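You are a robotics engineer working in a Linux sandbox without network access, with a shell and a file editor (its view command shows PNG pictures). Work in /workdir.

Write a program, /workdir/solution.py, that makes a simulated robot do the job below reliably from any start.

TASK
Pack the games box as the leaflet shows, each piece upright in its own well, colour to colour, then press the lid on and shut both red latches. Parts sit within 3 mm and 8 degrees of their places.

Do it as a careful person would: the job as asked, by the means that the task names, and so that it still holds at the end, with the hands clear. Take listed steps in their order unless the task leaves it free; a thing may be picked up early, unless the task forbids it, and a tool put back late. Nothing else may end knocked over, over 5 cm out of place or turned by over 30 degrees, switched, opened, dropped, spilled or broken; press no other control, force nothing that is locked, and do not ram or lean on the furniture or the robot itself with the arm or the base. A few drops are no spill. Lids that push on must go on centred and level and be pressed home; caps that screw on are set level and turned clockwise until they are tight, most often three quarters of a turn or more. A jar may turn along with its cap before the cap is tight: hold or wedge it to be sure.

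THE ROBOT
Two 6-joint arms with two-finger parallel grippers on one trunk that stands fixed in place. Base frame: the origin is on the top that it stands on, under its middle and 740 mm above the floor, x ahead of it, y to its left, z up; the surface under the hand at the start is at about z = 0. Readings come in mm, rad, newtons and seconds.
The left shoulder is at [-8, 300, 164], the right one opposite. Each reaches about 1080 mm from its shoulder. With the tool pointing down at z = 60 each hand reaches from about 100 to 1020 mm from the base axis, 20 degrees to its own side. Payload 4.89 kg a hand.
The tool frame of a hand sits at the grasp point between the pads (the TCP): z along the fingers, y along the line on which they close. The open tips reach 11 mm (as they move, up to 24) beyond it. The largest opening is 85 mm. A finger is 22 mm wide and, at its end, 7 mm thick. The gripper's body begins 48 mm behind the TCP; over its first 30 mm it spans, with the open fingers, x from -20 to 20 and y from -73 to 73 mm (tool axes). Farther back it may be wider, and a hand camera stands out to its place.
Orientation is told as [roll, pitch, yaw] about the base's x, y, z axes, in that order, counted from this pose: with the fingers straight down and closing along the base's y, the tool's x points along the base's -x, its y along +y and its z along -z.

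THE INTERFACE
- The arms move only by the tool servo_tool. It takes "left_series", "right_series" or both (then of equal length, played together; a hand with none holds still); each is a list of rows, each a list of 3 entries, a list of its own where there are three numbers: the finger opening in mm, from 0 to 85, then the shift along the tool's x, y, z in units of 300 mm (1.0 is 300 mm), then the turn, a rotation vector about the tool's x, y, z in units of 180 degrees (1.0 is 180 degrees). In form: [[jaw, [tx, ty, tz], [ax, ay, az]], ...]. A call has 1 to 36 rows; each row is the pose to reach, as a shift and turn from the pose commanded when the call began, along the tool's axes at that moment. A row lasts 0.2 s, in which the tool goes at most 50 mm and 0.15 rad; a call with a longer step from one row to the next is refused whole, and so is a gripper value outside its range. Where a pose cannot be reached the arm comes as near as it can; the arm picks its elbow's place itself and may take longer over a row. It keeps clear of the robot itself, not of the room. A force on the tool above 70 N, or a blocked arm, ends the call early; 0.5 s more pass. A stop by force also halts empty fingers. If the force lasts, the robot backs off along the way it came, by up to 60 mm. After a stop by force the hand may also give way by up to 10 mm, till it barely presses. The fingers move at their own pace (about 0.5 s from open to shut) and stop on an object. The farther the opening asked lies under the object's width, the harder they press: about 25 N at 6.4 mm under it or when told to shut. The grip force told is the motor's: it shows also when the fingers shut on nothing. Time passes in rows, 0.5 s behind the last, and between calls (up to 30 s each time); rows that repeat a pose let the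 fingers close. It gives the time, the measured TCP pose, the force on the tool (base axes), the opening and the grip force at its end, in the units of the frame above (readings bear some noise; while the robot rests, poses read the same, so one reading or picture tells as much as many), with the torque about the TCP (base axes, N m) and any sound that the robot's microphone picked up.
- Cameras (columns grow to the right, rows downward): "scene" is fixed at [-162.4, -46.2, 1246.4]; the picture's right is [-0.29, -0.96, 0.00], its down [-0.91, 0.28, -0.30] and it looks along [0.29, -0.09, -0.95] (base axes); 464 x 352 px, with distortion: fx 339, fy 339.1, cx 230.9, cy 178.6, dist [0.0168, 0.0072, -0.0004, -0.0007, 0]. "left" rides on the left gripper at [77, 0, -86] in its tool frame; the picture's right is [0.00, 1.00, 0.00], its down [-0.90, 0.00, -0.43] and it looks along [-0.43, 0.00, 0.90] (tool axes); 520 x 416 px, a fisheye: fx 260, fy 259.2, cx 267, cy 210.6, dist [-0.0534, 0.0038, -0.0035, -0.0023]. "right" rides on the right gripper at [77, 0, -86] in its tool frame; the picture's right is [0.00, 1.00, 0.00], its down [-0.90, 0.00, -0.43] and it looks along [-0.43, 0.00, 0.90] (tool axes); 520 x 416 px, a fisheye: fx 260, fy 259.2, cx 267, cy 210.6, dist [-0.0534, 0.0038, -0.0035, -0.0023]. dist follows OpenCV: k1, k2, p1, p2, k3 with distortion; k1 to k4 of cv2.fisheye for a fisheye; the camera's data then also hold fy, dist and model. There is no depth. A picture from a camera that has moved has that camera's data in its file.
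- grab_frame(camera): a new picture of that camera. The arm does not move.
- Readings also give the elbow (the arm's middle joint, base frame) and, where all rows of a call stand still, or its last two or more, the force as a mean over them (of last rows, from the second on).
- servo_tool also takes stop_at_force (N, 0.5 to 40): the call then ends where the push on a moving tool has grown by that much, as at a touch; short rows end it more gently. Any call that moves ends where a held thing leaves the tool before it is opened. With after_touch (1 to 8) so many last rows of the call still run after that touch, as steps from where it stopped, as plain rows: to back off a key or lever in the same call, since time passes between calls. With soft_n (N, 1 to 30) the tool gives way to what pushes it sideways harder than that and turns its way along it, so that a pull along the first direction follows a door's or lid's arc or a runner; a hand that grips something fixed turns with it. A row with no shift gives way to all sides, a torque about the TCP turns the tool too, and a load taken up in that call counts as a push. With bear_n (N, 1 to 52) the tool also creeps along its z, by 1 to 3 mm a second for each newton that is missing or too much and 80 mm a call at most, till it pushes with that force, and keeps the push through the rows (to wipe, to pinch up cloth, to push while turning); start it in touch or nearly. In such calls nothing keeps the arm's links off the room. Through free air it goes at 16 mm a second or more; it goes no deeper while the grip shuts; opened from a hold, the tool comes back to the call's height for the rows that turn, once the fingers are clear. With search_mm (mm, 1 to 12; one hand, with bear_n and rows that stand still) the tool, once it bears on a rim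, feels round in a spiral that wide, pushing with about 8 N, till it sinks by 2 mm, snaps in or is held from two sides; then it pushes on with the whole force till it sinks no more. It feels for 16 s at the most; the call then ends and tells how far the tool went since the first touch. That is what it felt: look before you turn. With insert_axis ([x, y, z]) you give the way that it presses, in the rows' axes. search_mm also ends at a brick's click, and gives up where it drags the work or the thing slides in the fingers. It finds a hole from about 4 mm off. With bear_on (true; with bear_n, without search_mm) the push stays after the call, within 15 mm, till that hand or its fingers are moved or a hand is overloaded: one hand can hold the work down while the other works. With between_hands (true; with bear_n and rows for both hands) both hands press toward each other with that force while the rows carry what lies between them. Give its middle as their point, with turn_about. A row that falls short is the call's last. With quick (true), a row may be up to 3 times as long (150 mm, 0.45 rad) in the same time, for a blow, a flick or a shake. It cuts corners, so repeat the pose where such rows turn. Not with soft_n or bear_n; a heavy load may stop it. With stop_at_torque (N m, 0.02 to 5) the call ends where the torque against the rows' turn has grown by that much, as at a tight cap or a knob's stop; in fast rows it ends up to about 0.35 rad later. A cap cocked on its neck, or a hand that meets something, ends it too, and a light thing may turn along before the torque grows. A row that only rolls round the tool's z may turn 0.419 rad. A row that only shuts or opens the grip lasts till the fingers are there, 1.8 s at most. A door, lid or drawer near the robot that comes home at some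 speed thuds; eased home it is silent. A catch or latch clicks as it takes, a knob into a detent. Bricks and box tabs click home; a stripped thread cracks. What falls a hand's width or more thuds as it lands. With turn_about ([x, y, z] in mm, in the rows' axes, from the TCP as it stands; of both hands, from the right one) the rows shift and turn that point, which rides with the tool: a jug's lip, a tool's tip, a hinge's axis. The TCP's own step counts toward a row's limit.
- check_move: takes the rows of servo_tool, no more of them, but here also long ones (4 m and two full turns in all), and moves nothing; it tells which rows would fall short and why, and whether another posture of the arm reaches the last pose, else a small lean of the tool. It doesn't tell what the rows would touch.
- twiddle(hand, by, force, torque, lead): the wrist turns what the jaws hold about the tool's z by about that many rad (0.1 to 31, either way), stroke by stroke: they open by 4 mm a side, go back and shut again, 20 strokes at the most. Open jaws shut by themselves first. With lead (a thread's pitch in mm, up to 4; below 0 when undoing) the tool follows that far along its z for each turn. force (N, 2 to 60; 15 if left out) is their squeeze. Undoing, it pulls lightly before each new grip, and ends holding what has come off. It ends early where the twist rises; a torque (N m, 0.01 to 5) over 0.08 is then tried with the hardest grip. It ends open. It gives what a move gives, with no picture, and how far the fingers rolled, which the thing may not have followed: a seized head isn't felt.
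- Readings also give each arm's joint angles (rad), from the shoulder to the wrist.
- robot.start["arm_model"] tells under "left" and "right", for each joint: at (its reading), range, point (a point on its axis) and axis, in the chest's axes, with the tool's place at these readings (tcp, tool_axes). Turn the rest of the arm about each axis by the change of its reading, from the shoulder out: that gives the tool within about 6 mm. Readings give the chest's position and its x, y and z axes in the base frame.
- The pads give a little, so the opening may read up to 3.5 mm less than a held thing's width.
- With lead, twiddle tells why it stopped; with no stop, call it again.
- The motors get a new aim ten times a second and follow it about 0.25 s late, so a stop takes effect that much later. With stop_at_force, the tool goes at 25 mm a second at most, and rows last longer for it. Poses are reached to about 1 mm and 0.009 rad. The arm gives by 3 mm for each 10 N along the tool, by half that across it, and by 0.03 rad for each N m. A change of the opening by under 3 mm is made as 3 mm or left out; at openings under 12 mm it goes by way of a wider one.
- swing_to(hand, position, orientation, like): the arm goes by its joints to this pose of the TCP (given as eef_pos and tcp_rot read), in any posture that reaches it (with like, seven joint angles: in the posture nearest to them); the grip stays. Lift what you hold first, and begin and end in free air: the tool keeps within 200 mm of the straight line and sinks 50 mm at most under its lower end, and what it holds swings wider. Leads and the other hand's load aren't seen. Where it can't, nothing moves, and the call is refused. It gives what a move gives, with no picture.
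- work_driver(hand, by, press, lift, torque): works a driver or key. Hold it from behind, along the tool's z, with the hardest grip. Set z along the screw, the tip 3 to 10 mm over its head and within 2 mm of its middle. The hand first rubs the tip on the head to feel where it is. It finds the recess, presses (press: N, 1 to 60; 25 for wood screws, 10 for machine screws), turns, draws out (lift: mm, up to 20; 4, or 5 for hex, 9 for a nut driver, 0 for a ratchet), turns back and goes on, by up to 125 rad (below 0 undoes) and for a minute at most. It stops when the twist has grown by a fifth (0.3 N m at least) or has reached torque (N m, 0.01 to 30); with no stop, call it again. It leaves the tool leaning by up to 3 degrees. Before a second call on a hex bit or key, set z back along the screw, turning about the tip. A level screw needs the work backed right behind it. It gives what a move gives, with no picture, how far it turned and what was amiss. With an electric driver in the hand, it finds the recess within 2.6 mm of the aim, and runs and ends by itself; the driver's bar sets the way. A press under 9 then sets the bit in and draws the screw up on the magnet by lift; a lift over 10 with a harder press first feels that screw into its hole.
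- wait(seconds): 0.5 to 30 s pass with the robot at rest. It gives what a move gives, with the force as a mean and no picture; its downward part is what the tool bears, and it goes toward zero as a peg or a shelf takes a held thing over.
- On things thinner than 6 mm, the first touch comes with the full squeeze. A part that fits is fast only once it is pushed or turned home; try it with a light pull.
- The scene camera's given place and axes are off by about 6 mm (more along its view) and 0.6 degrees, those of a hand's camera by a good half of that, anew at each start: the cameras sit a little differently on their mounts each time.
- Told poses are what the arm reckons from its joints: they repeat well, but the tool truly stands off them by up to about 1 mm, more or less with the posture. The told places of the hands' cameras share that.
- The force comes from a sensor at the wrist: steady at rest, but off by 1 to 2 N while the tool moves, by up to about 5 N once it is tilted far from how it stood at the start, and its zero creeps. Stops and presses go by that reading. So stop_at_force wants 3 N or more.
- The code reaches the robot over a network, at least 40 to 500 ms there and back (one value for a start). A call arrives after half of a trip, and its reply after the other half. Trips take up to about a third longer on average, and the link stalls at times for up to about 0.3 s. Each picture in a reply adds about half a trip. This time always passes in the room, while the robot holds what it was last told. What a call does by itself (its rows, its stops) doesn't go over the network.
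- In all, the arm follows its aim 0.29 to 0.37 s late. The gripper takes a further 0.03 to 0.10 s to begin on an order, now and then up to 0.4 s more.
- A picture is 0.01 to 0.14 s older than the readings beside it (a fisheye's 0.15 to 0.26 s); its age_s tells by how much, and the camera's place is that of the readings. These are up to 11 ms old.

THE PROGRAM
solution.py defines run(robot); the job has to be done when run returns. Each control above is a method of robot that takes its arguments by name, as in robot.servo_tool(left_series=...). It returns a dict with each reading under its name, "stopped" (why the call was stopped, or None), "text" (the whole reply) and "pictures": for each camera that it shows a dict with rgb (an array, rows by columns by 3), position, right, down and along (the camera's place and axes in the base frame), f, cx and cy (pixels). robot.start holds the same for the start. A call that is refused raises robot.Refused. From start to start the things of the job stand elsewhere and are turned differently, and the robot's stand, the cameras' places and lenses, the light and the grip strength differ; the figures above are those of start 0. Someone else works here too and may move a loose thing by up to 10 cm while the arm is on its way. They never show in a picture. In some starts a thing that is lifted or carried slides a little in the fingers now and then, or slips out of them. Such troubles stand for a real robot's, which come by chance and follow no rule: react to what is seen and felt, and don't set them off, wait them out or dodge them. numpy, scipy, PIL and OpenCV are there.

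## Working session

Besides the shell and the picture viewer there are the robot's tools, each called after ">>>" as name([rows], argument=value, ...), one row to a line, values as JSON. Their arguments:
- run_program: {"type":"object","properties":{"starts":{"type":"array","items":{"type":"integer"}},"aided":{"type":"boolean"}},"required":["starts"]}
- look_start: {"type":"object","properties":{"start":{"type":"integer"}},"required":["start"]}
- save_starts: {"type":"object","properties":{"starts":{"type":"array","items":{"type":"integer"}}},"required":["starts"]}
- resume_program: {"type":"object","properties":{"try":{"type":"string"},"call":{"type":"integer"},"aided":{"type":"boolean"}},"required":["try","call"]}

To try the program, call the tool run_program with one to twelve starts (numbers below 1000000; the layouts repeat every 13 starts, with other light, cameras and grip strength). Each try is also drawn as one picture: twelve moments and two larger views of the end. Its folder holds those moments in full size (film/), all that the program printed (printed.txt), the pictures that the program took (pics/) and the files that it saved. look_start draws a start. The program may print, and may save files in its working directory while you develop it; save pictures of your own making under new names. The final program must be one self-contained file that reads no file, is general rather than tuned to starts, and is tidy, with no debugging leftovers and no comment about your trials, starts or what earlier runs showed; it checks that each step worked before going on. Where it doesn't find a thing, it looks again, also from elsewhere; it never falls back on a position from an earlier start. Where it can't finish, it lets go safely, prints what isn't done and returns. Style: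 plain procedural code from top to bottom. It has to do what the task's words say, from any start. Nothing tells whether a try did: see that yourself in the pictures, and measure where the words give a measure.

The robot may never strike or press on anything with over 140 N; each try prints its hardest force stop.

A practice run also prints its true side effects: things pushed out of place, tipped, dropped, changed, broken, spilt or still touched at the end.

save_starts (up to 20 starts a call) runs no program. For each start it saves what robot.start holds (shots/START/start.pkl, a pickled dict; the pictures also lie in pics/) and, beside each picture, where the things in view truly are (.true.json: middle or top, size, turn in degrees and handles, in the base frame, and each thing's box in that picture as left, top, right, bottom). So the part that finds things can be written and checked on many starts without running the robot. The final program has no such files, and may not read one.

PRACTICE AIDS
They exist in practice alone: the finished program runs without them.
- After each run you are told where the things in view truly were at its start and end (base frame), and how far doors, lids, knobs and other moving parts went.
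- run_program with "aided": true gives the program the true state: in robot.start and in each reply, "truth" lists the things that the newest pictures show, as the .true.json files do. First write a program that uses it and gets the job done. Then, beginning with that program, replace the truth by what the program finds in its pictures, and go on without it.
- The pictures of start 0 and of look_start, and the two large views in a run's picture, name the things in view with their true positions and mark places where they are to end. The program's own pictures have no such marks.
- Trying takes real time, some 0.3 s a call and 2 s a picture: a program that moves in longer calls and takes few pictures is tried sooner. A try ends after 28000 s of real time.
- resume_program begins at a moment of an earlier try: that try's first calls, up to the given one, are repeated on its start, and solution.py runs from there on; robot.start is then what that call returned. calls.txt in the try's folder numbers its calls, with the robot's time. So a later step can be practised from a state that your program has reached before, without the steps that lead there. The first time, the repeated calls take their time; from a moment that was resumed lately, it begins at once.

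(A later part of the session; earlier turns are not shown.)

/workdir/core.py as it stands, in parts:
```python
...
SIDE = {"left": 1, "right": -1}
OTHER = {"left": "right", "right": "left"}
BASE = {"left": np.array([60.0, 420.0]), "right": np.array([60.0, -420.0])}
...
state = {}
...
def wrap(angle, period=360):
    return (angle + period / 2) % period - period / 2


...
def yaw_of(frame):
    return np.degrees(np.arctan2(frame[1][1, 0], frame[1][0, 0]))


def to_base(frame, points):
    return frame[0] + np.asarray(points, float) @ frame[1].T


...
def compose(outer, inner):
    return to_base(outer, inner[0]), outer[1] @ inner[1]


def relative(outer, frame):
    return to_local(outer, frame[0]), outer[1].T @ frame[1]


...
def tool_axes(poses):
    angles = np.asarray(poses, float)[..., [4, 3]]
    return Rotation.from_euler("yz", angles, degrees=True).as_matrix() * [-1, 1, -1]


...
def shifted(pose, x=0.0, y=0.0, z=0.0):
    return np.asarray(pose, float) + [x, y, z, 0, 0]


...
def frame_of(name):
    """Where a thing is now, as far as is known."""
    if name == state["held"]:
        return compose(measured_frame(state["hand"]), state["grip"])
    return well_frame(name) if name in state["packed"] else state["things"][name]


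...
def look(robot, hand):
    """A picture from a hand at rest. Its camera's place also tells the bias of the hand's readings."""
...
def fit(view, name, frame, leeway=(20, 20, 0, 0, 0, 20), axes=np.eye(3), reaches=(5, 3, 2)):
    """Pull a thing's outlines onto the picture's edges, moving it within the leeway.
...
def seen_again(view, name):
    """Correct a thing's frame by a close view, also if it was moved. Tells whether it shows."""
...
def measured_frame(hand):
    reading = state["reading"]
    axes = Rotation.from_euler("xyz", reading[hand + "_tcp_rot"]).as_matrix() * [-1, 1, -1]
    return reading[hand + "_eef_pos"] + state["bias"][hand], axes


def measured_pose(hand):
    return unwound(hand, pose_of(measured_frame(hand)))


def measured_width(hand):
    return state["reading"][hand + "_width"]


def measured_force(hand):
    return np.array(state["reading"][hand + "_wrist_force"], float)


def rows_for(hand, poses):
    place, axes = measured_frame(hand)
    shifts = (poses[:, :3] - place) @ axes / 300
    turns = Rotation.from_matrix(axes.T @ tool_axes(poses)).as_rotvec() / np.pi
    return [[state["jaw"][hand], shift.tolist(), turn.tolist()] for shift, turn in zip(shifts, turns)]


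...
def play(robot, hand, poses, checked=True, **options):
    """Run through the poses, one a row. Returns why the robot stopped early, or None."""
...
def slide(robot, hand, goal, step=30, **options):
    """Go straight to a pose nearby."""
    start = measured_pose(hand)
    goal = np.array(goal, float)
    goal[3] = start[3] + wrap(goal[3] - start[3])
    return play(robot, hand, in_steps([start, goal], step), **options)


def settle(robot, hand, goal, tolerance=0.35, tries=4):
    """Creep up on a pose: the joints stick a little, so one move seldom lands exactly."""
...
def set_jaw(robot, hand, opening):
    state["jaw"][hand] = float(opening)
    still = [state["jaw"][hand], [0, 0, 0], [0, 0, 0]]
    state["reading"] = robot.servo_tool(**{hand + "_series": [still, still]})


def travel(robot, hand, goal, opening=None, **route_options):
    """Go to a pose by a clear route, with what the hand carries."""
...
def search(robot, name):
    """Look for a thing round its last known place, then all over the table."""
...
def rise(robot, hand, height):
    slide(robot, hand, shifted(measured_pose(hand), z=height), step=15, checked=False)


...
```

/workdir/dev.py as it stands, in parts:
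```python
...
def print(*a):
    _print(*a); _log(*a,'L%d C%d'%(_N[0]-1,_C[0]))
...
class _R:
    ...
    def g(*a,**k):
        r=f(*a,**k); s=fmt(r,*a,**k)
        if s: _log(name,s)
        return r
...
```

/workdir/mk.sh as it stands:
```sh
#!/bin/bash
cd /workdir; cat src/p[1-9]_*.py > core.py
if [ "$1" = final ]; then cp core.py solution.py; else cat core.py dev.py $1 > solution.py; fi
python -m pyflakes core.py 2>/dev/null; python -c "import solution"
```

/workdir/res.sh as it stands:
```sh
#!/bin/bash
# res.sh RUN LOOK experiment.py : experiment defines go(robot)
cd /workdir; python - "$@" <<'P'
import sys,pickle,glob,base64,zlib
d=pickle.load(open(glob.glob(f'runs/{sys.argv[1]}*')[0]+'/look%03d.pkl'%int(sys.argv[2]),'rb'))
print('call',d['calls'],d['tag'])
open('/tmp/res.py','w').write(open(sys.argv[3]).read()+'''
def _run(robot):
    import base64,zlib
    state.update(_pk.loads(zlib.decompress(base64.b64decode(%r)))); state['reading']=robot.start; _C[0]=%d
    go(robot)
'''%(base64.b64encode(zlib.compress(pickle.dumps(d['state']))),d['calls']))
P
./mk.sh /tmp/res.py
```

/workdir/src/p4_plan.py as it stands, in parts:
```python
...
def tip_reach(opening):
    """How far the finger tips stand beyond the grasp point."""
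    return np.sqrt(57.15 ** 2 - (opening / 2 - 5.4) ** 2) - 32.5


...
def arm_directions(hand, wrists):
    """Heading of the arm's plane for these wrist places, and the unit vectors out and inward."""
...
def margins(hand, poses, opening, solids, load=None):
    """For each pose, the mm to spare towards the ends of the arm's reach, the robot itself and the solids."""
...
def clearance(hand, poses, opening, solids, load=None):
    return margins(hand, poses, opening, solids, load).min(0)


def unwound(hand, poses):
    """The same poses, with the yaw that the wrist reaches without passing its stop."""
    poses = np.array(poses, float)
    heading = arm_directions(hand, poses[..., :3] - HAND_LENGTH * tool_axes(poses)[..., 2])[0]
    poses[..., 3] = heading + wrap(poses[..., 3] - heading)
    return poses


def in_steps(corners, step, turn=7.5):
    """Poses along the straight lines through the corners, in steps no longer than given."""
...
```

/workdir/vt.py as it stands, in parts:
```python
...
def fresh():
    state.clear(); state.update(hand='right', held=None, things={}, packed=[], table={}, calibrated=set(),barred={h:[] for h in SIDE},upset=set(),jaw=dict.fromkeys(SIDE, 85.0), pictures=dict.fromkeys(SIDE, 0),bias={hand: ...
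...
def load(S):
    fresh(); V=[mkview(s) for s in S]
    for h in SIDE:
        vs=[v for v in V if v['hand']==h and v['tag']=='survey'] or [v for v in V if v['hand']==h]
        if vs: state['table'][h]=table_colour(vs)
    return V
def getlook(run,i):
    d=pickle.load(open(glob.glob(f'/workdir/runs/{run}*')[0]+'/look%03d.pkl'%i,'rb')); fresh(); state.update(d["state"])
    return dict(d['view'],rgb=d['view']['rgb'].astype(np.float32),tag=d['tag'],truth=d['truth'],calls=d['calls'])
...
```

View /workdir/v/a.png

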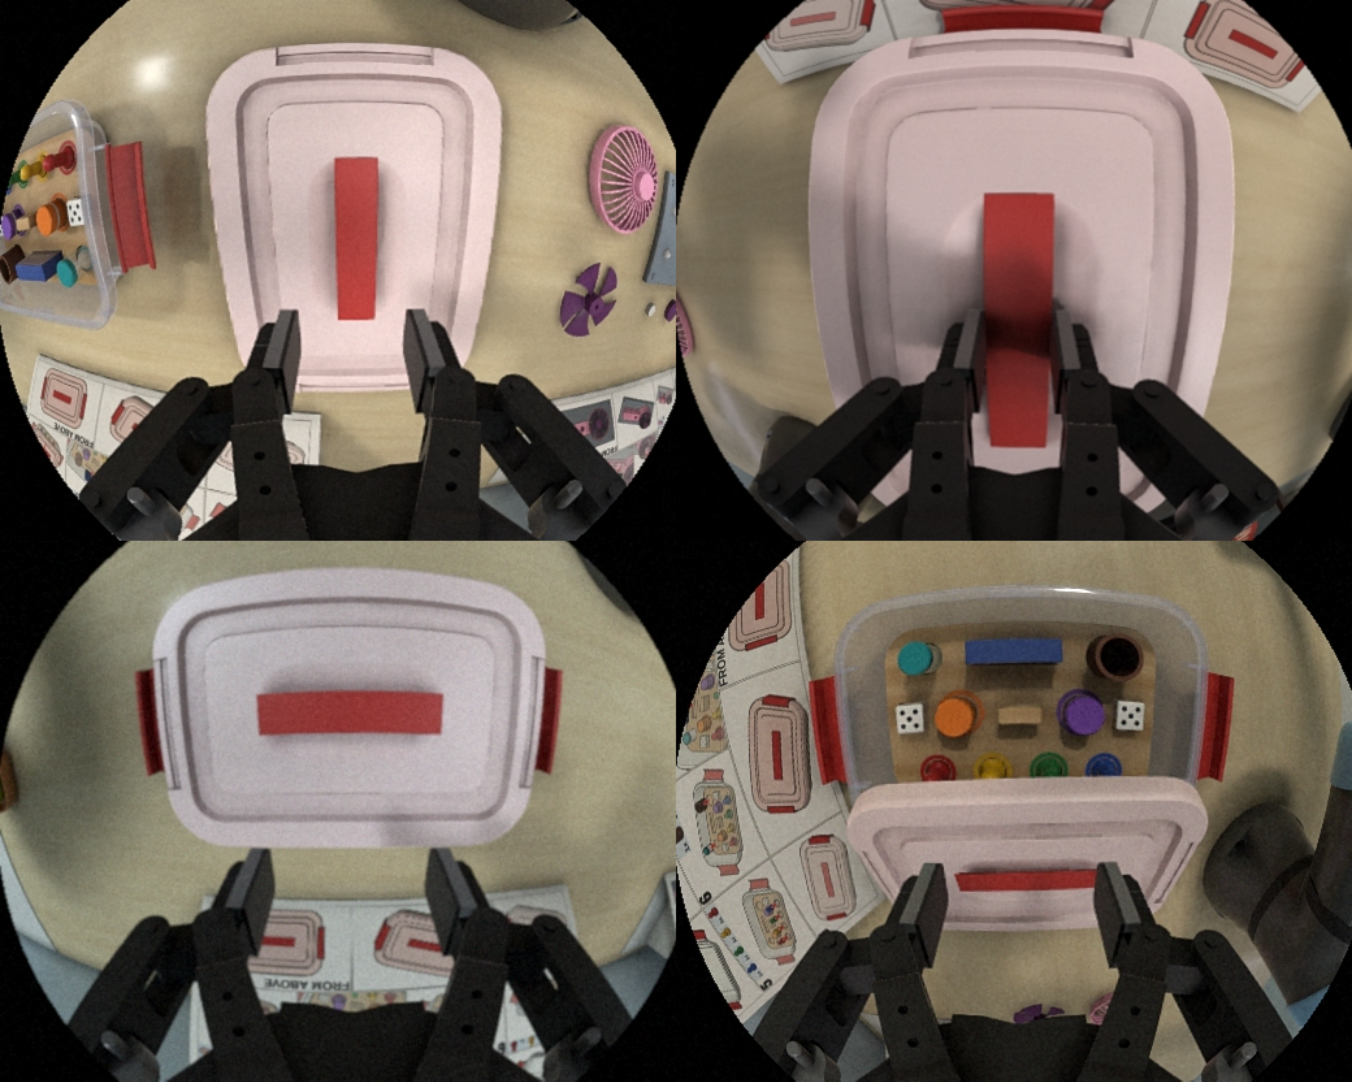

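```bash
cd /workdir && cat > t18.py <<'E'
from vt import *
v=getlook('029_start36',52)
print([t for t in v['truth'] if 'lid' in t['name']])
E
python t18.py
cat > e22.py <<'E'
def tr(robot,hand):
    look(robot,hand); t=[t for t in _T[-1] if t['name']=='games box lid'][0]
    return (np.array(t['centre'])-measured_frame(hand)[0]).round(1)
def go(robot):
    hand='left'; lid=frame_of('lid')
    pose=np.array([*to_base(lid,[0,0,10.2+tip_reach(27)]),yaw_of(lid),0]); pose[3]=measured_pose(hand)[3]+wrap(pose[3]-measured_pose(hand)[3],180)
    slide(robot,hand,shifted(pose,z=20))
    for x in (0,15,-15,30):
        p=pose.copy(); p[:3]+=lid[1][:,0]*x
        state['jaw'][hand]=36.
        slide(robot,hand,shifted(p,z=12)); settle(robot,hand,shifted(p,z=12))
        s=slide(robot,hand,shifted(p,z=-12),step=1,stop_at_force=4)
        print('x',x,'tips',(measured_pose(hand)[2]-tip_reach(36)).round(1),measured_force(hand),bool(s))
        slide(robot,hand,shifted(p,z=14))
    for x in (0,15,30,45):
        p=pose.copy(); p[:3]+=lid[1][:,0]*x
        slide(robot,hand,shifted(p,z=16)); set_jaw(robot,hand,0); settle(robot,hand,shifted(p,z=16))
        s=slide(robot,hand,shifted(p,z=-12),step=1,stop_at_force=4)
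        print('top x',x,'tips',(measured_pose(hand)[2]-tip_reach(0)).round(1),measured_force(hand),bool(s))
        slide(robot,hand,shifted(p,z=16))
    set_jaw(robot,hand,42); slide(robot,hand,shifted(pose,z=16))
    slide(robot,hand,pose,step=5); settle(robot,hand,pose); print(measured_force(hand)); set_jaw(robot,hand,0)
    print(measured_force(hand),measured_width(hand),state['reading']['left_gripper_force'],tr(robot,hand))
    rise(robot,hand,12)
    for k in range(4):
        state['reading']=robot.wait(seconds=2)
        print(measured_force(hand),measured_width(hand),state['reading']['left_gripper_force'],tr(robot,hand))
    for k in range(6):
        p=measured_pose(hand)
        s=play(robot,hand,[shifted(p,z=44),shifted(p,z=44,y=30),shifted(p,y=30,z=10),p,p])
        print(s,measured_force(hand),measured_width(hand),state['reading']['left_gripper_force'],tr(robot,hand))
        if s: break
E
./res.sh 029_start36 52 e22.py
```

```text
[{'name': 'games box lid', 'centre': [311.0, 322.0, 10.0], 'size': [268.0, 192.0, 19.0], 'yaw': -176.0, 'tilt': 0, 'foot_top_z': [0.0, 19.0]}]
call 416 take<g
```

>>> resume_program(try="029_start36", call=416, aided=true)

```text
start 36: the program ran to its end; ended at 815 s after 96 calls; force stops 0; side effects: none; picture: runs/030_start36/film.png
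truly, at the start (base frame, mm): games box middle [286.0, 16.0, 29.0], turned -88.0 degrees; wooden insert middle [461.0, -321.0, 19.0], turned -81.0 degrees; pawn middle [58.0, -69.0, 20.0], turned -123.0 degrees; pawn middle [100.0, -163.0, 20.0], turned -161.0 degrees; pawn middle [263.0, -244.0, 20.0], turned 28.0 degrees; pawn middle [203.0, -372.0, 20.0], turned -153.0 degrees; die middle [155.0, -16.0, 11.0], turned -73.0 degrees; counter tub middle [283.0, -333.0, 17.0], turned 100.0 degrees; die middle [432.0, -90.0, 11.0], turned -160.0 degrees; counter tub middle [426.0, -22.0, 17.0], turned -64.0 degrees; sand timer middle [14.0, -233.0, 21.0], turned 80.0 degrees; card pack middle [232.0, -175.0, 21.0], turned 84.0 degrees; dice shaker middle [312.0, -207.0, 20.0], turned 79.0 degrees; games box lid middle [311.0, 322.0, 10.0], turned -176.0 degrees; games box leaflet middle [585.0, 89.0, 133.0], turned -90.0 degrees; tennis ball middle [324.0, -511.0, 38.0], turned 85.0 degrees
truly, at the end (base frame, mm): games box middle [286.0, 16.0, 29.0], turned -88.0 degrees; wooden insert middle [286.0, 15.0, 23.0], turned -88.0 degrees; pawn middle [237.0, 79.0, 28.0], turned -137.0 degrees; pawn middle [239.0, 35.0, 28.0], turned 140.0 degrees; pawn middle [240.0, -9.0, 28.0], turned 59.0 degrees; pawn middle [241.0, -52.0, 28.0], turned 14.0 degrees; die middle [289.0, -67.0, 19.0], turned 2.0 degrees; counter tub middle [285.0, 60.0, 25.0], turned -79.0 degrees; die middle [284.0, 97.0, 19.0], turned -88.0 degrees; counter tub middle [287.0, -31.0, 25.0], turned -122.0 degrees; sand timer middle [330.0, 87.0, 29.0], turned -159.0 degrees; card pack middle [331.0, 20.0, 29.0], turned 92.0 degrees; dice shaker middle [333.0, -50.0, 28.0], turned -100.0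 degrees; games box lid middle [310.0, 329.0, 10.0], turned -176.0 degrees; games box left latch middle [281.0, 168.0, 32.0], turned to 118.5 degrees (shut 0.0, open 120.0); fan rotor middle [355.0, 555.0, 7.0], turned -90.0 degrees
truly, parts that move: games box left latch turns from 0 (shut) to 120 (open) degrees: 118 at the start, 118 to 118.5 on the way, 118.5 at the end; games box right latch turns from 0 (shut) to 120 (open) degrees: 118 at the start, 118 to 118.5 on the way, 118.5 at the end
x 0 tips 15.2 [-0.4 -0.7  0.2] True
x 15 tips 13.2 [-0.7  0.2  0.1] True
x -15 tips 9.3 [-0.1 -0.9  0. ] True
x 30 tips 9.3 [ 0.  -0.4  0.4] True
top x 0 tips 15.5 [ 0.  -0.1 -0.1] True
top x 15 tips 15.8 [-1.2 -0.2  0.3] True
top x 30 tips 15.4 [ 0.3 -0.2  0.6] True
top x 45 tips 15.5 [ 0.  -0.6  0.8] True
[-4.7 -7.2 31.3]
[-0.6 -3.2 37.2] 0.0 12.2 [ -1.4  11.2 -29.4]
[ 0.  -0.6  0.5] 0.0 12.2 [  0.2  10.2 -30.1]
[ 0.3 -0.6  0.6] 0.0 11.7 [  0.1  10.2 -30.1]
[ 0.3 -0.3  0.2] 0.0 11.9 [  0.1  10.2 -30.1]
[-0.2 -0.5  0.6] 0.0 12.0 [  0.1  10.2 -30. ]
stopped in row 2 (left hand): the held thing left the tool; the commanded pose is now the measured one [-0.8 -0.4 -0.5] 0.0 12.4 [  0.4 -13.1 -73.5]
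cpu 0 looks 6 calls 512
```

```bash
cd /workdir && sed -i "s/    hand='left'; lid=frame_of('lid')/    hand='left'; print(seen_again(look(robot,hand),'lid')); lid=frame_of('lid'); print(lid[0])/" e22.py && ./res.sh 029_start36 52 e22.py
```

```text
call 416 take<g
```

>>> resume_program(try="029_start36", call=416, aided=true)

```text
start 36: the program ran to its end; ended at 840 s after 122 calls; force stops 0; side effects: games box/cap is still touched; picture: runs/031_start36/film.png
truly, at the start (base frame, mm): games box middle [286.0, 16.0, 29.0], turned -88.0 degrees; wooden insert middle [461.0, -321.0, 19.0], turned -81.0 degrees; pawn middle [58.0, -69.0, 20.0], turned -123.0 degrees; pawn middle [100.0, -163.0, 20.0], turned -161.0 degrees; pawn middle [263.0, -244.0, 20.0], turned 28.0 degrees; pawn middle [203.0, -372.0, 20.0], turned -153.0 degrees; die middle [155.0, -16.0, 11.0], turned -73.0 degrees; counter tub middle [283.0, -333.0, 17.0], turned 100.0 degrees; die middle [432.0, -90.0, 11.0], turned -160.0 degrees; counter tub middle [426.0, -22.0, 17.0], turned -64.0 degrees; sand timer middle [14.0, -233.0, 21.0], turned 80.0 degrees; card pack middle [232.0, -175.0, 21.0], turned 84.0 degrees; dice shaker middle [312.0, -207.0, 20.0], turned 79.0 degrees; games box lid middle [311.0, 322.0, 10.0], turned -176.0 degrees; games box leaflet middle [585.0, 89.0, 133.0], turned -90.0 degrees; tennis ball middle [324.0, -511.0, 38.0], turned 85.0 degrees
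truly, at the end (base frame, mm): games box middle [286.0, 16.0, 29.0], turned -88.0 degrees; wooden insert middle [286.0, 15.0, 23.0], turned -88.0 degrees; pawn middle [237.0, 79.0, 28.0], turned -137.0 degrees; pawn middle [239.0, 35.0, 28.0], turned 140.0 degrees; pawn middle [240.0, -9.0, 28.0], turned 59.0 degrees; pawn middle [241.0, -52.0, 28.0], turned 14.0 degrees; die middle [289.0, -67.0, 19.0], turned 2.0 degrees; counter tub middle [285.0, 60.0, 25.0], turned -79.0 degrees; die middle [284.0, 97.0, 19.0], turned -88.0 degrees; counter tub middle [287.0, -31.0, 25.0], turned -122.0 degrees; sand timer middle [330.0, 87.0, 29.0], turned -159.0 degrees; card pack middle [331.0, 20.0, 29.0], turned 92.0 degrees; dice shaker middle [333.0, -50.0, 28.0], turned -100.0 degrees; games box lid middle [311.0, 321.0, 21.0], turned -176.0 degrees; games box left latch middle [281.0, 168.0, 32.0], turned to 118.5 degrees (shut 0.0, open 120.0); fan rotor middle [355.0, 555.0, 7.0], turned -90.0 degrees
truly, parts that move: games box left latch turns from 0 (shut) to 120 (open) degrees: 118.5 at the start, 118.5 to 118.5 on the way, 118.5 at the end
True
[310.9 320.3   0. ]
x 0 tips 9.5 [-0.2 -0.4  0.1] True
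x 15 tips 9.7 [ 0.5 -0.5  0.8] True
x -15 tips 9.4 [-0.4  0.1  0.3] True
x 30 tips 9.6 [-0.2 -0.2  0.5] True
top x 0 tips 15.4 [ 0.  -0.6  0.4] True
top x 15 tips 15.7 [ 0.  -0.2 -0.4] True
top x 30 tips 15.5 [ 0.2 -0.6  0.4] True
top x 45 tips 15.6 [ 0.1 -0.1  0.3] True
[-0.7 -0.1  0.2]
[-0.4 -0.4  0. ] 26.9 21.4 [  0.3   1.  -25. ]
[-0.5 -0.2 -1.5] 26.9 21.5 [ -0.5   1.  -25.5]
[-0.5 -0.1 -1. ] 26.9 21.8 [ -0.5   1.  -25.5]
[-0.9 -0.2 -1.3] 26.9 21.5 [ -0.5   1.  -25.5]
[-0.8 -0.2 -1.2] 26.9 22.2 [ -0.5   1.  -25.6]
None [-0.4  0.4 -1. ] 26.9 21.8 [ -0.6   0.9 -25.8]
None [-0.2  0.5 -0.9] 26.9 21.8 [  0.4   0.9 -25.5]
None [-0.4  0.1 -0.9] 26.9 21.3 [ -0.    1.3 -26.1]
None [-0.5 -0.1 -0.8] 26.9 21.8 [ -0.1   1.  -26. ]
None [-0.2  0.2 -0.5] 26.9 22.1 [ -0.6   0.8 -25.9]
None [-0.4  0.4 -0.9] 26.9 21.9 [ -0.    0.7 -26.1]
cpu 1 looks 12 calls 538
```

```bash
cd /workdir && cat > e23.py <<'E'
def go(robot):
    hand='left'; seen_again(look(robot,hand),'lid'); home=frame_of('lid')
    for k in range(14):
        x=(0,15)[k%2]
        travel(robot,hand,np.array([*frame_of('lid')[0][:2],135,4,0]),42)
        if not seen_again(look(robot,hand),'lid'): print('lost'); return
        lid=frame_of('lid')
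        pose=np.array([*to_base(lid,[x,0,10.2+tip_reach(27)]),yaw_of(lid),0]); pose[3]=measured_pose(hand)[3]+wrap(pose[3]-measured_pose(hand)[3],180)
        slide(robot,hand,shifted(pose,z=15)); slide(robot,hand,pose,step=5,stop_at_force=5); settle(robot,hand,pose); set_jaw(robot,hand,0)
        o=[k,x,round(measured_pose(hand)[2],1),measured_width(hand)]
        rise(robot,hand,25); p=measured_pose(hand); o.append(measured_width(hand))
        s=play(robot,hand,in_steps([p,shifted(p,z=55),shifted(p,z=55,y=100,x=60)+[0,0,0,60,0],shifted(p,z=55),p],40),checked=False)
        o+=[measured_width(hand),s and s[:18]]
        print(*o)
        if not s: slide(robot,hand,shifted(pose,z=1),step=5)
        set_jaw(robot,hand,40); rise(robot,hand,30)
E
./res.sh 029_start36 52 e23.py
```

```text
call 416 take<g
```

>>> resume_program(try="029_start36", call=416, aided=true)

```text
start 36: the program ran to its end; ended at 1014 s after 233 calls; force stops 0; side effects: none; picture: runs/032_start36/film.png
truly, at the start (base frame, mm): games box middle [286.0, 16.0, 29.0], turned -88.0 degrees; wooden insert middle [461.0, -321.0, 19.0], turned -81.0 degrees; pawn middle [58.0, -69.0, 20.0], turned -123.0 degrees; pawn middle [100.0, -163.0, 20.0], turned -161.0 degrees; pawn middle [263.0, -244.0, 20.0], turned 28.0 degrees; pawn middle [203.0, -372.0, 20.0], turned -153.0 degrees; die middle [155.0, -16.0, 11.0], turned -73.0 degrees; counter tub middle [283.0, -333.0, 17.0], turned 100.0 degrees; die middle [432.0, -90.0, 11.0], turned -160.0 degrees; counter tub middle [426.0, -22.0, 17.0], turned -64.0 degrees; sand timer middle [14.0, -233.0, 21.0], turned 80.0 degrees; card pack middle [232.0, -175.0, 21.0], turned 84.0 degrees; dice shaker middle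 [312.0, -207.0, 20.0], turned 79.0 degrees; games box lid middle [311.0, 322.0, 10.0], turned -176.0 degrees; games box leaflet middle [585.0, 89.0, 133.0], turned -90.0 degrees; tennis ball middle [324.0, -511.0, 38.0], turned 85.0 degrees
truly, at the end (base frame, mm): games box middle [286.0, 16.0, 29.0], turned -88.0 degrees; wooden insert middle [286.0, 15.0, 23.0], turned -88.0 degrees; pawn middle [237.0, 79.0, 28.0], turned -137.0 degrees; pawn middle [239.0, 35.0, 28.0], turned 140.0 degrees; pawn middle [240.0, -9.0, 28.0], turned 59.0 degrees; pawn middle [241.0, -52.0, 28.0], turned 14.0 degrees; die middle [289.0, -67.0, 19.0], turned 2.0 degrees; counter tub middle [285.0, 60.0, 25.0], turned -79.0 degrees; die middle [284.0, 97.0, 19.0], turned -88.0 degrees; counter tub middle [287.0, -31.0, 25.0], turned -122.0 degrees; sand timer middle [330.0, 87.0, 29.0], turned -159.0 degrees; card pack middle [331.0, 20.0, 29.0], turned 92.0 degrees; dice shaker middle [333.0, -50.0, 28.0], turned -100.0 degrees; games box lid middle [315.0, 325.0, 10.0], turned -175.0 degrees; games box left latch middle [281.0, 168.0, 32.0], turned to 118.5 degrees (shut 0.0, open 120.0); fan rotor middle [355.0, 555.0, 7.0], turned -90.0 degrees
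truly, parts that move: games box left latch turns from 0 (shut) to 120 (open) degrees: 118.5 at the start, 118.5 to 118.5 on the way, 118.5 at the end
0 0 34.0 26.9 26.9 26.9 None
1 15 34.3 26.9 26.9 26.9 None
2 0 34.4 26.9 0.0 0.0 None
3 15 34.1 26.9 26.9 26.9 None
4 0 34.9 26.9 26.9 26.9 None
5 15 34.3 26.9 26.9 26.9 None
6 0 33.6 26.9 26.9 26.9 None
7 15 35.0 26.9 26.9 26.9 None
8 0 34.3 26.9 26.9 26.9 None
9 15 33.6 26.9 26.9 0.0 stopped in row 20 
10 0 33.8 26.9 26.9 26.9 None
11 15 34.2 26.9 26.9 26.9 None
12 0 34.1 26.9 26.9 26.9 None
13 15 35.3 26.9 26.9 0.0 stopped in row 20 
cpu 2 looks 15 calls 649
```

```bash
cd /workdir && cat > e23.py <<'E'
def sag(robot,hand,grip):
    v=look(robot,hand); tool=measured_frame(hand)
    if measured_width(hand)<6: return 'DROP'
    f,s,_=fit(v,'lid',compose(tool,grip),(15,2,10,1,20,2),tool[1]); g=relative(tool,f)
    return '%.1f,%.1f,%.1f'%((g[0]-grip[0])[0],(g[0]-grip[0])[2],Rotation.from_matrix(g[1]@grip[1].T).as_rotvec(degrees=True)[1])
def go(robot):
    hand='left'; seen_again(look(robot,hand),'lid'); home=frame_of('lid')
    for k in range(24):
        step=(40,10)[k%2]
        travel(robot,hand,np.array([*frame_of('lid')[0][:2],135,4,0]),42)
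        if not seen_again(look(robot,hand),'lid'): print('lost'); return
        lid=frame_of('lid')
        pose=np.array([*to_base(lid,[0,0,10.2+tip_reach(27)]),yaw_of(lid),0]); pose[3]=measured_pose(hand)[3]+wrap(pose[3]-measured_pose(hand)[3],180)
        slide(robot,hand,shifted(pose,z=15)); slide(robot,hand,pose,step=5,stop_at_force=5); settle(robot,hand,pose); set_jaw(robot,hand,0)
        grip=relative(measured_frame(hand),lid)
        o=[k,step,round(measured_pose(hand)[2],1),sag(robot,hand,grip)]
        slide(robot,hand,shifted(pose,z=25),step=step*.38); p=measured_pose(hand); o.append(sag(robot,hand,grip))
        for j in range(2):
            if o[-1]=='DROP': break
            s=play(robot,hand,in_steps([p,shifted(p,z=55),shifted(p,z=55,y=50,x=30)+[0,0,0,30,0],shifted(p,z=55),p],step,step*.19),checked=False)
            o+=[s[11:18] if s else '',sag(robot,hand,grip)]
        print(*o)
        if o[-1]!='DROP': slide(robot,hand,shifted(pose,z=1),step=5)
        set_jaw(robot,hand,40); rise(robot,hand,30)
E
./res.sh 029_start36 52 e23.py
```

```text
call 416 take<g
```

>>> resume_program(try="029_start36", call=416)

```text
start 36: the program ran to its end; ended at 1632 s after 652 calls; force stops 0; side effects: none; picture: runs/033_start36/film.png
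truly, at the start (base frame, mm): games box middle [286.0, 16.0, 29.0], turned -88.0 degrees; wooden insert middle [461.0, -321.0, 19.0], turned -81.0 degrees; pawn middle [58.0, -69.0, 20.0], turned -123.0 degrees; pawn middle [100.0, -163.0, 20.0], turned -161.0 degrees; pawn middle [263.0, -244.0, 20.0], turned 28.0 degrees; pawn middle [203.0, -372.0, 20.0], turned -153.0 degrees; die middle [155.0, -16.0, 11.0], turned -73.0 degrees; counter tub middle [283.0, -333.0, 17.0], turned 100.0 degrees; die middle [432.0, -90.0, 11.0], turned -160.0 degrees; counter tub middle [426.0, -22.0, 17.0], turned -64.0 degrees; sand timer middle [14.0, -233.0, 21.0], turned 80.0 degrees; card pack middle [232.0, -175.0, 21.0], turned 84.0 degrees; dice shaker middle [312.0, -207.0, 20.0], turned 79.0 degrees; games box lid middle [311.0, 322.0, 10.0], turned -176.0 degrees; games box leaflet middle [585.0, 89.0, 133.0], turned -90.0 degrees; tennis ball middle [324.0, -511.0, 38.0], turned 85.0 degrees
truly, at the end (base frame, mm): games box middle [286.0, 16.0, 29.0], turned -88.0 degrees; wooden insert middle [286.0, 15.0, 23.0], turned -88.0 degrees; pawn middle [237.0, 79.0, 28.0], turned -137.0 degrees; pawn middle [239.0, 35.0, 28.0], turned 140.0 degrees; pawn middle [240.0, -9.0, 28.0], turned 59.0 degrees; pawn middle [241.0, -52.0, 28.0], turned 14.0 degrees; die middle [289.0, -67.0, 19.0], turned 2.0 degrees; counter tub middle [285.0, 60.0, 25.0], turned -79.0 degrees; die middle [284.0, 97.0, 19.0], turned -88.0 degrees; counter tub middle [287.0, -31.0, 25.0], turned -122.0 degrees; sand timer middle [330.0, 87.0, 29.0], turned -159.0 degrees; card pack middle [331.0, 20.0, 29.0], turned 92.0 degrees; dice shaker middle [333.0, -50.0, 28.0], turned -100.0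 degrees; games box lid middle [328.0, 349.0, 10.0], turned -159.0 degrees; games box left latch middle [281.0, 168.0, 32.0], turned to 118.5 degrees (shut 0.0, open 120.0); fan rotor middle [355.0, 555.0, 7.0], turned -90.0 degrees
truly, parts that move: games box left latch turns from 0 (shut) to 120 (open) degrees: 118.5 at the start, 118.5 to 118.5 on the way, 118.5 at the end
0 40 34.0 -0.1,-0.0,-0.1 -0.3,-0.3,-0.2  -0.2,-0.2,-0.1  0.0,-0.1,-0.2
1 10 34.7 -0.3,-0.3,-0.2 -0.5,-0.4,-0.2  -0.3,-0.2,-0.2  -0.4,-0.2,-0.2
2 40 34.3 -0.4,-0.1,-0.2 -0.7,-0.6,-0.2  -0.5,-0.6,-0.2  -0.0,-0.2,-0.2
3 10 34.2 0.0,-0.1,-0.2 0.1,-0.4,-0.3  -0.1,-0.4,-0.2  -0.2,-0.7,-0.3
4 40 34.3 0.2,-0.1,-0.2 -0.0,-0.2,-0.3  0.2,-0.3,-0.2  0.1,-0.4,-0.2
5 10 33.6 0.3,-0.2,-0.2 0.6,-0.1,-0.3  0.3,0.0,-0.3 row 12  DROP
6 40 33.6 -0.2,-0.1,-0.2 -0.3,0.0,-0.2  -0.3,-0.2,-0.1  -0.2,-0.1,-0.2
7 10 34.3 -0.0,-0.1,-0.2 -0.2,0.0,-0.2  -0.2,-0.4,-0.2 row 14  DROP
8 40 33.5 -0.3,-0.2,-0.2 0.1,0.2,-0.1  0.1,0.1,-0.1  -0.1,0.0,-0.2
9 10 34.3 0.7,-0.2,-0.2 0.4,-0.2,-0.2  0.5,-0.2,-0.2  0.9,-0.1,-0.2
10 40 33.6 0.1,-0.2,-0.2 0.1,-0.2,-0.1  0.1,-0.0,-0.2  -0.1,0.1,-0.2
11 10 34.6 0.2,-0.4,-0.0 0.3,-0.0,-0.1  0.0,-0.1,-0.2  0.3,-0.1,-0.1
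12 40 34.2 0.3,-0.1,-0.2 0.1,-0.4,-0.2  0.3,-0.0,-0.2  0.3,-0.1,-0.1
13 10 34.8 0.1,-0.0,-0.2 0.0,-0.1,-0.2  -0.2,-0.2,-0.2  -0.2,-0.3,-0.2
14 40 33.9 0.3,-0.1,-0.2 0.0,0.2,-0.2  -0.0,0.1,-0.2  0.2,0.1,-0.2
15 10 34.1 0.1,-0.1,-0.1 0.0,0.1,-0.1  -0.2,0.1,-0.1  -0.2,-0.2,-0.1
16 40 34.2 0.3,-0.0,-0.0 0.4,-0.1,-0.1  0.2,2.8,-0.2  0.2,2.7,-0.3
17 10 33.7 -0.1,-0.0,-0.2 0.1,0.1,-0.2  0.0,-0.1,-0.1  -0.2,-0.0,-0.3
18 40 33.6 -0.3,-0.3,-0.2 0.2,-0.1,-0.2 row 12  DROP
19 10 34.7 -0.2,-0.2,-0.2 -0.2,0.1,-0.1  0.0,-0.1,-0.2 row 5 ( DROP
20 40 33.9 0.1,-0.1,-0.2 0.0,-0.4,-0.2  -0.0,-0.4,-0.1  -0.0,-0.2,-0.2
21 10 34.6 0.0,-0.2,-0.2 0.2,-0.2,-0.1  0.3,-0.2,-0.2  -0.0,-0.4,-0.3
22 40 34.8 0.3,-0.1,-0.3 0.2,-0.2,-0.3  0.5,-0.2,-0.3  0.5,-0.2,-0.2
23 10 33.8 0.2,-0.4,-0.2 -0.0,-0.3,-0.2  0.0,-0.2,-0.2  0.3,-0.2,-0.2
cpu 14 looks 120 calls 1068
```

```bash
cd /workdir && cat > e24.py <<'E'
def go(robot):
    hand=state['hand']; rng=np.random.default_rng(1); out=[]; sd=SIDE[hand]
    state['things']={}; state['packed']=[]; state['jaw'][hand]=37.
    travel(robot,hand,np.array([400,sd*200,210,-sd*15,0.]))
    start=measured_pose(hand)
    for zone,(c,r0,r1,n) in enumerate([(BASE[hand],110,420,900),((0,0),50,300,450),(BASE[OTHER[hand]],90,330,450)]):
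        k=0
        while k<n:
            a=rng.uniform(-np.pi,np.pi); xy=np.array(c)+rng.uniform(r0,r1)*np.array([np.cos(a),np.sin(a)])
            if xy[0]<-60 or abs(xy[1])>520: continue
            pose=unwound(hand,np.array([*xy,rng.choice([40,40,60,115,150,220,360]),rng.uniform(-180,180),rng.choice([0,0,12,22,30,-12,-22,-30,45,60,-45])]))
            cl=clearance(hand,pose,37,[])[0]
            if not -25<cl<(60 if k%3 else 200): continue
            k+=1
            a=start[:2]-BASE[hand]; b=pose[:2]-BASE[hand]
            t=np.linspace(0,1,26)[1:]; s=np.minimum(t*1.6,1)
            rows=start+s[:,None]*(pose-start)
            ang=np.arctan2(a[1],a[0])+s*(np.arctan2(b[1],b[0])-np.arctan2(a[1],a[0]))
            r1_=np.hypot(*b); rad=np.hypot(*a)+(t if zone==0 else s)*(r1_-np.hypot(*a))
            rows[:,:2]=BASE[hand]+rad[:,None]*np.c_[np.cos(ang),np.sin(ang)]
            if zone:
                d=(pose[:2]-np.array(c)); d=d/np.linalg.norm(d)
                rows[:,:2]+=d*(130*np.minimum(s,np.clip((1-t)/.375,0,1)))[:,None]
            rr=rows_for(hand,rows)
            for i in range(1,len(rr)):
                v=np.array(rr[i][2])
                if np.linalg.norm(v-rr[i-1][2])>1: rr[i][2]=(v-2*v/np.linalg.norm(v)).tolist()
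            try: r=robot.r.check_move(**{hand+'_series':rr})
            except robot.Refused as e: r={'text':'REF '+str(e)}
            out.append((zone,rows,r['text']))
    _pk.dump((out,hand,state['reading']['right_joint angles'],state['reading']['left_joint angles'],robot.start.get('arm_model')),open('cm.pkl','wb'))
E
./res.sh 029_start26 12 e24.py
```

```text
call 66 grip_seen<pack_insert
```

```bash
cd /workdir && ./res.sh 029_start26 6 e24.py
```

```text
call 34 bring_in<pack_insert
```

>>> resume_program(try="029_start26", call=34)

```text
start 26: the program ran to its end; ended at 335 s after 1802 calls; force stops 0; side effects: none; picture: runs/034_start26/film.png
truly, at the start (base frame, mm): games box middle [200.0, 97.0, 29.0], turned 108.0 degrees; wooden insert middle [491.0, -269.0, 19.0], turned -37.0 degrees; pawn middle [209.0, -344.0, 20.0], turned -93.0 degrees; pawn middle [236.0, -115.0, 20.0], turned -90.0 degrees; pawn middle [246.0, -205.0, 20.0], turned 142.0 degrees; pawn middle [411.0, 100.0, 20.0], turned -169.0 degrees; die middle [40.0, -155.0, 11.0], turned 27.0 degrees; counter tub middle [179.0, -178.0, 17.0], turned -19.0 degrees; die middle [225.0, -390.0, 11.0], turned -116.0 degrees; counter tub middle [164.0, -329.0, 17.0], turned -20.0 degrees; sand timer middle [363.0, -37.0, 21.0], turned 81.0 degrees; card pack middle [427.0, -19.0, 21.0], turned 151.0 degrees; dice shaker middle [225.0, -286.0, 20.0], turned -5.0 degrees; games box lid middle [313.0, 409.0, 10.0], turned -172.0 degrees; games box left latch middle [248.0, -48.0, 32.0], turned to 118.1 degrees (shut 0.0, open 120.0); games box leaflet middle [582.0, 119.0, 133.0], turned -90.0 degrees
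truly, at the end (base frame, mm): games box middle [200.0, 97.0, 29.0], turned 108.0 degrees; wooden insert middle [491.0, -269.0, 19.0], turned -37.0 degrees; pawn middle [209.0, -344.0, 20.0], turned -93.0 degrees; pawn middle [236.0, -115.0, 20.0], turned -90.0 degrees; pawn middle [246.0, -205.0, 20.0], turned 142.0 degrees; pawn middle [411.0, 100.0, 20.0], turned -169.0 degrees; die middle [40.0, -155.0, 11.0], turned 27.0 degrees; counter tub middle [179.0, -178.0, 17.0], turned -19.0 degrees; die middle [225.0, -390.0, 11.0], turned -116.0 degrees; counter tub middle [164.0, -329.0, 17.0], turned -20.0 degrees; sand timer middle [363.0, -37.0, 21.0], turned 81.0 degrees; card pack middle [427.0, -19.0, 21.0], turned 151.0 degrees; dice shaker middle [225.0, -286.0, 20.0], turned -5.0 degrees; games box lid middle [313.0, 409.0, 10.0], turned -172.0 degrees; games box left latch middle [248.0, -48.0, 32.0], turned to 118.1 degrees (shut 0.0, open 120.0); tennis ball middle [313.0, -466.0, 38.0], turned 77.0 degrees
truly, parts that move: games box left latch turns from 0 (shut) to 120 (open) degrees: 118.1 at the start, 118.1 to 118.1 on the way, 118.1 at the end; games box right latch turns from 0 (shut) to 120 (open) degrees: 118.1 at the start, 118.1 to 118.1 on the way, 118.1 at the end
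cpu 12 looks 0 calls 36
```

```bash
cd /workdir && cat > t19.py <<'E'
from vt import *
import re,collections
fresh()
out,hand,jr,jl,am=pickle.load(open('runs/034_start26/cm.pkl','rb'))
S=[];C=collections.Counter()
for z,rows,t in out:
    m=re.search(r'fall short: row ([\d, ]+)\(row (\d+): ([^;)]*)',t)
    if not m: why='ok' if not t.startswith('REF') else t[:60]; k=len(rows)
    else: why=m.group(3); k=int(m.group(2))-1
    S.append((z,rows,k,why))
    if __name__=='__main__':
        cl=clearance(hand,rows[:k+1],37,[])
        C[z,why[:50],'model ok' if cl.min()>4.5 else 'doubt' if cl.min()>1.5 else 'model no']+=1
if __name__=='__main__':
  for k in sorted(C): print(k,C[k])
  print(jr,jl)
  for j in (am or pickle.load(open('shots/0/start.pkl','rb'))['arm_model'])['right'].items(): print(j)
E
python t19.py
```

```text
(0, 'joint 1 at its end (1 is at the shoulder', 'model no') 1
(0, 'joint 1 at its end (1 is at the shoulder', 'model ok') 4
(0, 'joint 6 at its end (1 is at the shoulder', 'model no') 23
(0, 'ok', 'doubt') 69
(0, 'ok', 'model no') 129
(0, 'ok', 'model ok') 468
(0, "the arm can't take that pose from this posture", 'model no') 2
(0, "the arm would meet the robot's body", 'doubt') 21
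(0, "the arm would meet the robot's body", 'model no') 163
(0, "the arm would meet the robot's body", 'model ok') 20
(1, 'joint 3 at its end (1 is at the shoulder', 'model no') 4
(1, 'joint 6 at its end (1 is at the shoulder', 'model no') 20
(1, 'ok', 'doubt') 19
(1, 'ok', 'model no') 80
(1, 'ok', 'model ok') 157
(1, "the arm can't take that pose from this posture", 'model no') 5
(1, 'the arm would meet the other arm', 'model no') 34
(1, 'the arm would meet the other arm', 'model ok') 1
(1, "the arm would meet the robot's body", 'doubt') 15
(1, "the arm would meet the robot's body", 'model no') 106
(1, "the arm would meet the robot's body", 'model ok') 9
(2, 'joint 3 at its end (1 is at the shoulder', 'model no') 20
(2, 'joint 6 at its end (1 is at the shoulder', 'model no') 12
(2, 'ok', 'doubt') 18
(2, 'ok', 'model no') 116
(2, 'ok', 'model ok') 154
(2, 'the arm would meet the other arm', 'doubt') 1
(2, 'the arm would meet the other arm', 'model no') 22
(2, 'the arm would meet the other arm', 'model ok') 2
(2, "the arm would meet the robot's body", 'doubt') 2
(2, "the arm would meet the robot's body", 'model no') 98
(2, "the arm would meet the robot's body", 'model ok') 5
[0.23, -0.213, 0.0, 2.115, 1.902, 1.567, -0.028] [-2.621, -0.169, 0.0, 1.695, 1.527, 1.573, -0.003]
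('at', [-1.3268, -0.25168, 0.0, 1.812, 1.55893, 1.57411, -1.32837])
('range', [[-2.96706, 2.96706], [-1.65806, 1.95477], [0.0, 0.0], [0.03491, 2.86234], [-1.15192, 4.76475], [-2.96706, 2.96706], [-3.05433, 3.05433]])
('point', [[60.0, -420.0, 0.0], [193.9, -386.7, 0.0], [193.9, -386.7, 0.0], [41.2, -315.6, 411.7], [135.9, -696.0, 415.7], [259.1, -665.3, 415.7], [282.9, -762.3, 315.6]])
('axis', [[0.0, 0.0, 1.0], [0.9704, 0.2415, 0.0], [0.0, 0.0, 0.0], [0.9704, 0.2415, 0.0], [-0.9704, -0.2415, 0.0], [-0.2415, 0.9704, 0.0014], [-0.0035, 0.0006, -1.0]])
('slides', [False, False, False, False, False, False, False])
('tcp', [282.4, -762.2, 173.6])
('tool_axes', [[-1.0, -0.0014, 0.0035], [-0.0014, 1.0, 0.0006], [-0.0035, 0.0006, -1.0]])
```

```bash
cd /workdir && cat > t20.py <<'E'
from t19 import *
P=[];Y=[];W=[]
for z,r,k,w in S:
    for i in range(max(k-8,0),k,1): P.append(r[i]);Y.append(0);W.append('ok')
    if 'meet' in w: P.append(r[k]);Y.append(1);W.append(w[19:24])
P=np.array(P);Y=np.array(Y);W=np.array(W)
def links(P):
    ax=tool_axes(P); wr=P[:,:3]-242*ax[:,:,2]; h,out,inw=arm_directions(hand,wr)
    link=SIDE[hand]*np.cross(inw,ax[:,:,2]); link/=np.linalg.norm(link,axis=1,keepdims=True)
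    j=wr-100*link; B=np.append(BASE[hand],164)+0*j; d=j-134*inw-B; a,b=(d*out).sum(1),d[:,2]; L=np.hypot(a,b)
    el=np.arctan2(b,a)+np.arccos(np.clip((425**2+L**2-392**2)/(2*425*L),-1,1)); E=B+425*(np.cos(el)[:,None]*out+np.sin(el)[:,None]*[0,0,1])
    T=lambda p:P[:,:3]+ax@np.array(p,float)
    mov=dict(fore=(E+7*inw,j-127*inw),w1=(j-147*inw,j-7*inw),w2=(j-40*link,wr+20*link),w3=(wr+20*ax[:,:,2]*-1,T([0,0,-140])),hand=(T([0,0,-140]),T([0,0,-60])),fing=(T([0,0,-60]),T([0,0,10])),side=(T([0,-50,-70]),T([0,50,-70])),cam=(T([77,0,-86]),T([77,0,-110])),upper=(B+138*inw,E+138*inw),elb=(E+138*inw,E))
    c=lambda p:np.array(p,float)+0*j
    ob=BASE[OTHER[hand]]
    fix=dict(base=(B*[1,1,0],B+[0,0,20]),basel=(B*[1,1,0],B*[1,1,0.5]),sho=(B,B+158*inw),upper=(B+138*inw,E+138*inw),fore=(E+7*inw,j-127*inw),mast=(c([-10,0,0]),c([-10,0,1200])),brk=(c([-60,0,80]),c([35,0,80])),obase=(c([*ob,0]),c([*ob,184])),obasel=(c([*ob,0]),c([*ob,80])))
    return mov,fix
def sd(a,b):
    t=np.linspace(0,1,15)[:,None,None]; p=a[0]+t*(a[1]-a[0]); v=b[1]-b[0]
    s=np.clip(((p-b[0])*v).sum(2)/(v*v).sum(1),0,1); return np.linalg.norm(p-b[0]-s[...,None]*v,axis=2).min(0)
mov,fix=links(P)
D={(m,f):sd(mov[m],fix[f]) for m in mov for f in fix if m!=f and not (m in('upper','elb','fore','w1') and f in ('upper','fore')) and not (m=='upper' and f in('base','basel','sho')) and (m,f)!=('w2','fore')}
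if __name__=='__main__':
  left=Y==1; print(left.sum(),(Y==0).sum())
  for it in range(14):
    best=max(((( D[k][left]<np.sort(D[k][Y==0])[2]).sum(),k) for k in D))
    k=best[1]; R=np.sort(D[k][Y==0])[2]; print(k,round(R),best[0],np.sort(D[k][Y==0])[:5].round()); left=left&~(D[k]<R)
    if best[0]==0: break
  print(left.sum())
  for i in np.nonzero(left)[0][:25]: print(P[i].round(),W[i],[(k,round(D[k][i]),round(np.sort(D[k][Y==0])[2])) for k in sorted(D,key=lambda k:D[k][i]-np.sort(D[k][Y==0])[2])[:2]])
E
python t20.py
```

```text
499 14400
('w1', 'base') 134 46 [134. 134. 134. 135. 135.]
('side', 'upper') 106 37 [105. 106. 106. 107. 107.]
('hand', 'obase') 126 30 [115. 120. 126. 126. 128.]
('fing', 'sho') 102 17 [ 93.  98. 102. 104. 104.]
('cam', 'sho') 92 15 [88. 92. 92. 96. 97.]
('side', 'obasel') 109 14 [103. 108. 109. 109. 109.]
('hand', 'brk') 59 14 [51. 54. 59. 61. 66.]
('cam', 'mast') 25 10 [ 6. 10. 25. 26. 29.]
('hand', 'base') 145 8 [132. 141. 145. 145. 146.]
('w3', 'sho') 152 6 [146. 148. 152. 153. 153.]
('fing', 'obasel') 119 6 [118. 119. 119. 120. 121.]
('fing', 'brk') 39 6 [32. 37. 39. 40. 40.]
('fing', 'basel') 120 6 [114. 119. 120. 120. 121.]
('w3', 'obasel') 166 5 [148. 158. 166. 167. 167.]
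279
[  60. -206.  115.  173.  -12.] the r [(('elb', 'sho'), 425, 425), (('side', 'upper'), 108, 106)]
[ 46. -63.  95.  76.  17.] the r [(('elb', 'sho'), 425, 425), (('elb', 'base'), 405, 405)]
[  66. -179.  220.  119.   45.] the r [(('elb', 'sho'), 425, 425), (('elb', 'base'), 405, 405)]
[ 295. -398.   40.   -5.    0.] the r [(('elb', 'sho'), 425, 425), (('fore', 'base'), 136, 135)]
[ 42. -60. 218. 160.  25.] the r [(('elb', 'sho'), 425, 425), (('elb', 'base'), 405, 405)]
[ 197. -392.  150.  -89.  -22.] the r [(('side', 'sho'), 95, 97), (('elb', 'sho'), 425, 425)]
[ -16. -129.  112.  102.   35.] the r [(('elb', 'sho'), 425, 425), (('elb', 'base'), 405, 405)]
[-39. -85. 354. -83. -21.] the r [(('elb', 'sho'), 425, 425), (('elb', 'base'), 405, 405)]
[  9. -17. 219. 101. -40.] the r [(('elb', 'sho'), 425, 425), (('fing', 'mast'), 21, 20)]
[ 264. -352.   60. -154.    0.] the r [(('elb', 'sho'), 425, 425), (('fore', 'base'), 136, 135)]
[ 237. -173.  150.  184.   45.] the r [(('elb', 'sho'), 425, 425), (('w2', 'base'), 165, 165)]
[ 116. -208.  115.    0.  -45.] the r [(('elb', 'sho'), 425, 425), (('elb', 'base'), 407, 405)]
[  43. -124.  216.  134.   29.] the r [(('elb', 'sho'), 425, 425), (('elb', 'base'), 406, 405)]
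[ 188. -250.   40.  -49.  -22.] the r [(('elb', 'sho'), 425, 425), (('fore', 'base'), 135, 135)]
[ 67. -37.  40.  79. -22.] the r [(('elb', 'sho'), 425, 425), (('elb', 'base'), 405, 405)]
[ 246. -318.  150.  -14.  -12.] the r [(('cam', 'upper'), 93, 99), (('elb', 'sho'), 425, 425)]
[ 187. -193.   40.  124.  -22.] the r [(('elb', 'sho'), 425, 425), (('fore', 'base'), 137, 135)]
[ 85. -74. 216. 143.  38.] the r [(('w3', 'mast'), 2, 8), (('elb', 'sho'), 425, 425)]
[ 37. -57.  69. 160.   0.] the r [(('elb', 'sho'), 425, 425), (('elb', 'base'), 405, 405)]
[ 287. -354.   40.   25.    0.] the r [(('elb', 'sho'), 425, 425), (('fore', 'base'), 137, 135)]
[  55. -270.  150.  171.   12.] the r [(('side', 'sho'), 89, 97), (('hand', 'sho'), 125, 129)]
[ 19. -89.  79.  48.  35.] the r [(('elb', 'sho'), 425, 425), (('elb', 'base'), 405, 405)]
[ 192. -379.   40.   65.   30.] the r [(('w3', 'basel'), 207, 213), (('elb', 'sho'), 425, 425)]
[ 15. -53.  69.  -3.  37.] the r [(('elb', 'sho'), 425, 425), (('elb', 'base'), 405, 405)]
[ 241. -506.  150.  -84.  -30.] the r [(('elb', 'sho'), 425, 425), (('fore', 'base'), 138, 135)]
```

```bash
cd /workdir && cat > t21.py <<'E'
from t20 import *
M=margins(hand,P,37,[]); cl=M.min(0)
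ok=cl>1.5; left=(Y==1)&ok; free=(Y==0)&ok; print(left.sum(),free.sum())
for it in range(8):
    c=[]
    for k in D:
        for R in np.sort(D[k][left])+1:
            c.append(((D[k][left]<R).sum()-0.02*(D[k][free]<R).sum(),k,R))
    _,k,R=max(c); print(k,round(R),(D[k][left]<R).sum(),(D[k][free]<R).sum()); left&=~(D[k]<R); free&=~(D[k]<R)
    if not left.any(): break
for i in np.nonzero(left)[0]: print(P[i].round(),W[i],M[:,i])
E
python t21.py
```

```text
89 12883
('hand', 'sho') 171 57 341
('fore', 'mast') 70 15 156
('fing', 'obasel') 129 3 7
('w1', 'base') 138 2 2
('w1', 'obasel') 255 2 6
('fing', 'basel') 132 2 7
('fing', 'mast') 92 4 108
('cam', 'upper') 108 1 2
[ -45. -205.  150.  107.   45.] the r [193.29 132.69  15.51]
[  52. -196.  220.  132.   45.] the r [156.24 128.77   5.65]
[ -15. -159.  220.  122.   30.] the r [173.76 156.33   9.77]
```

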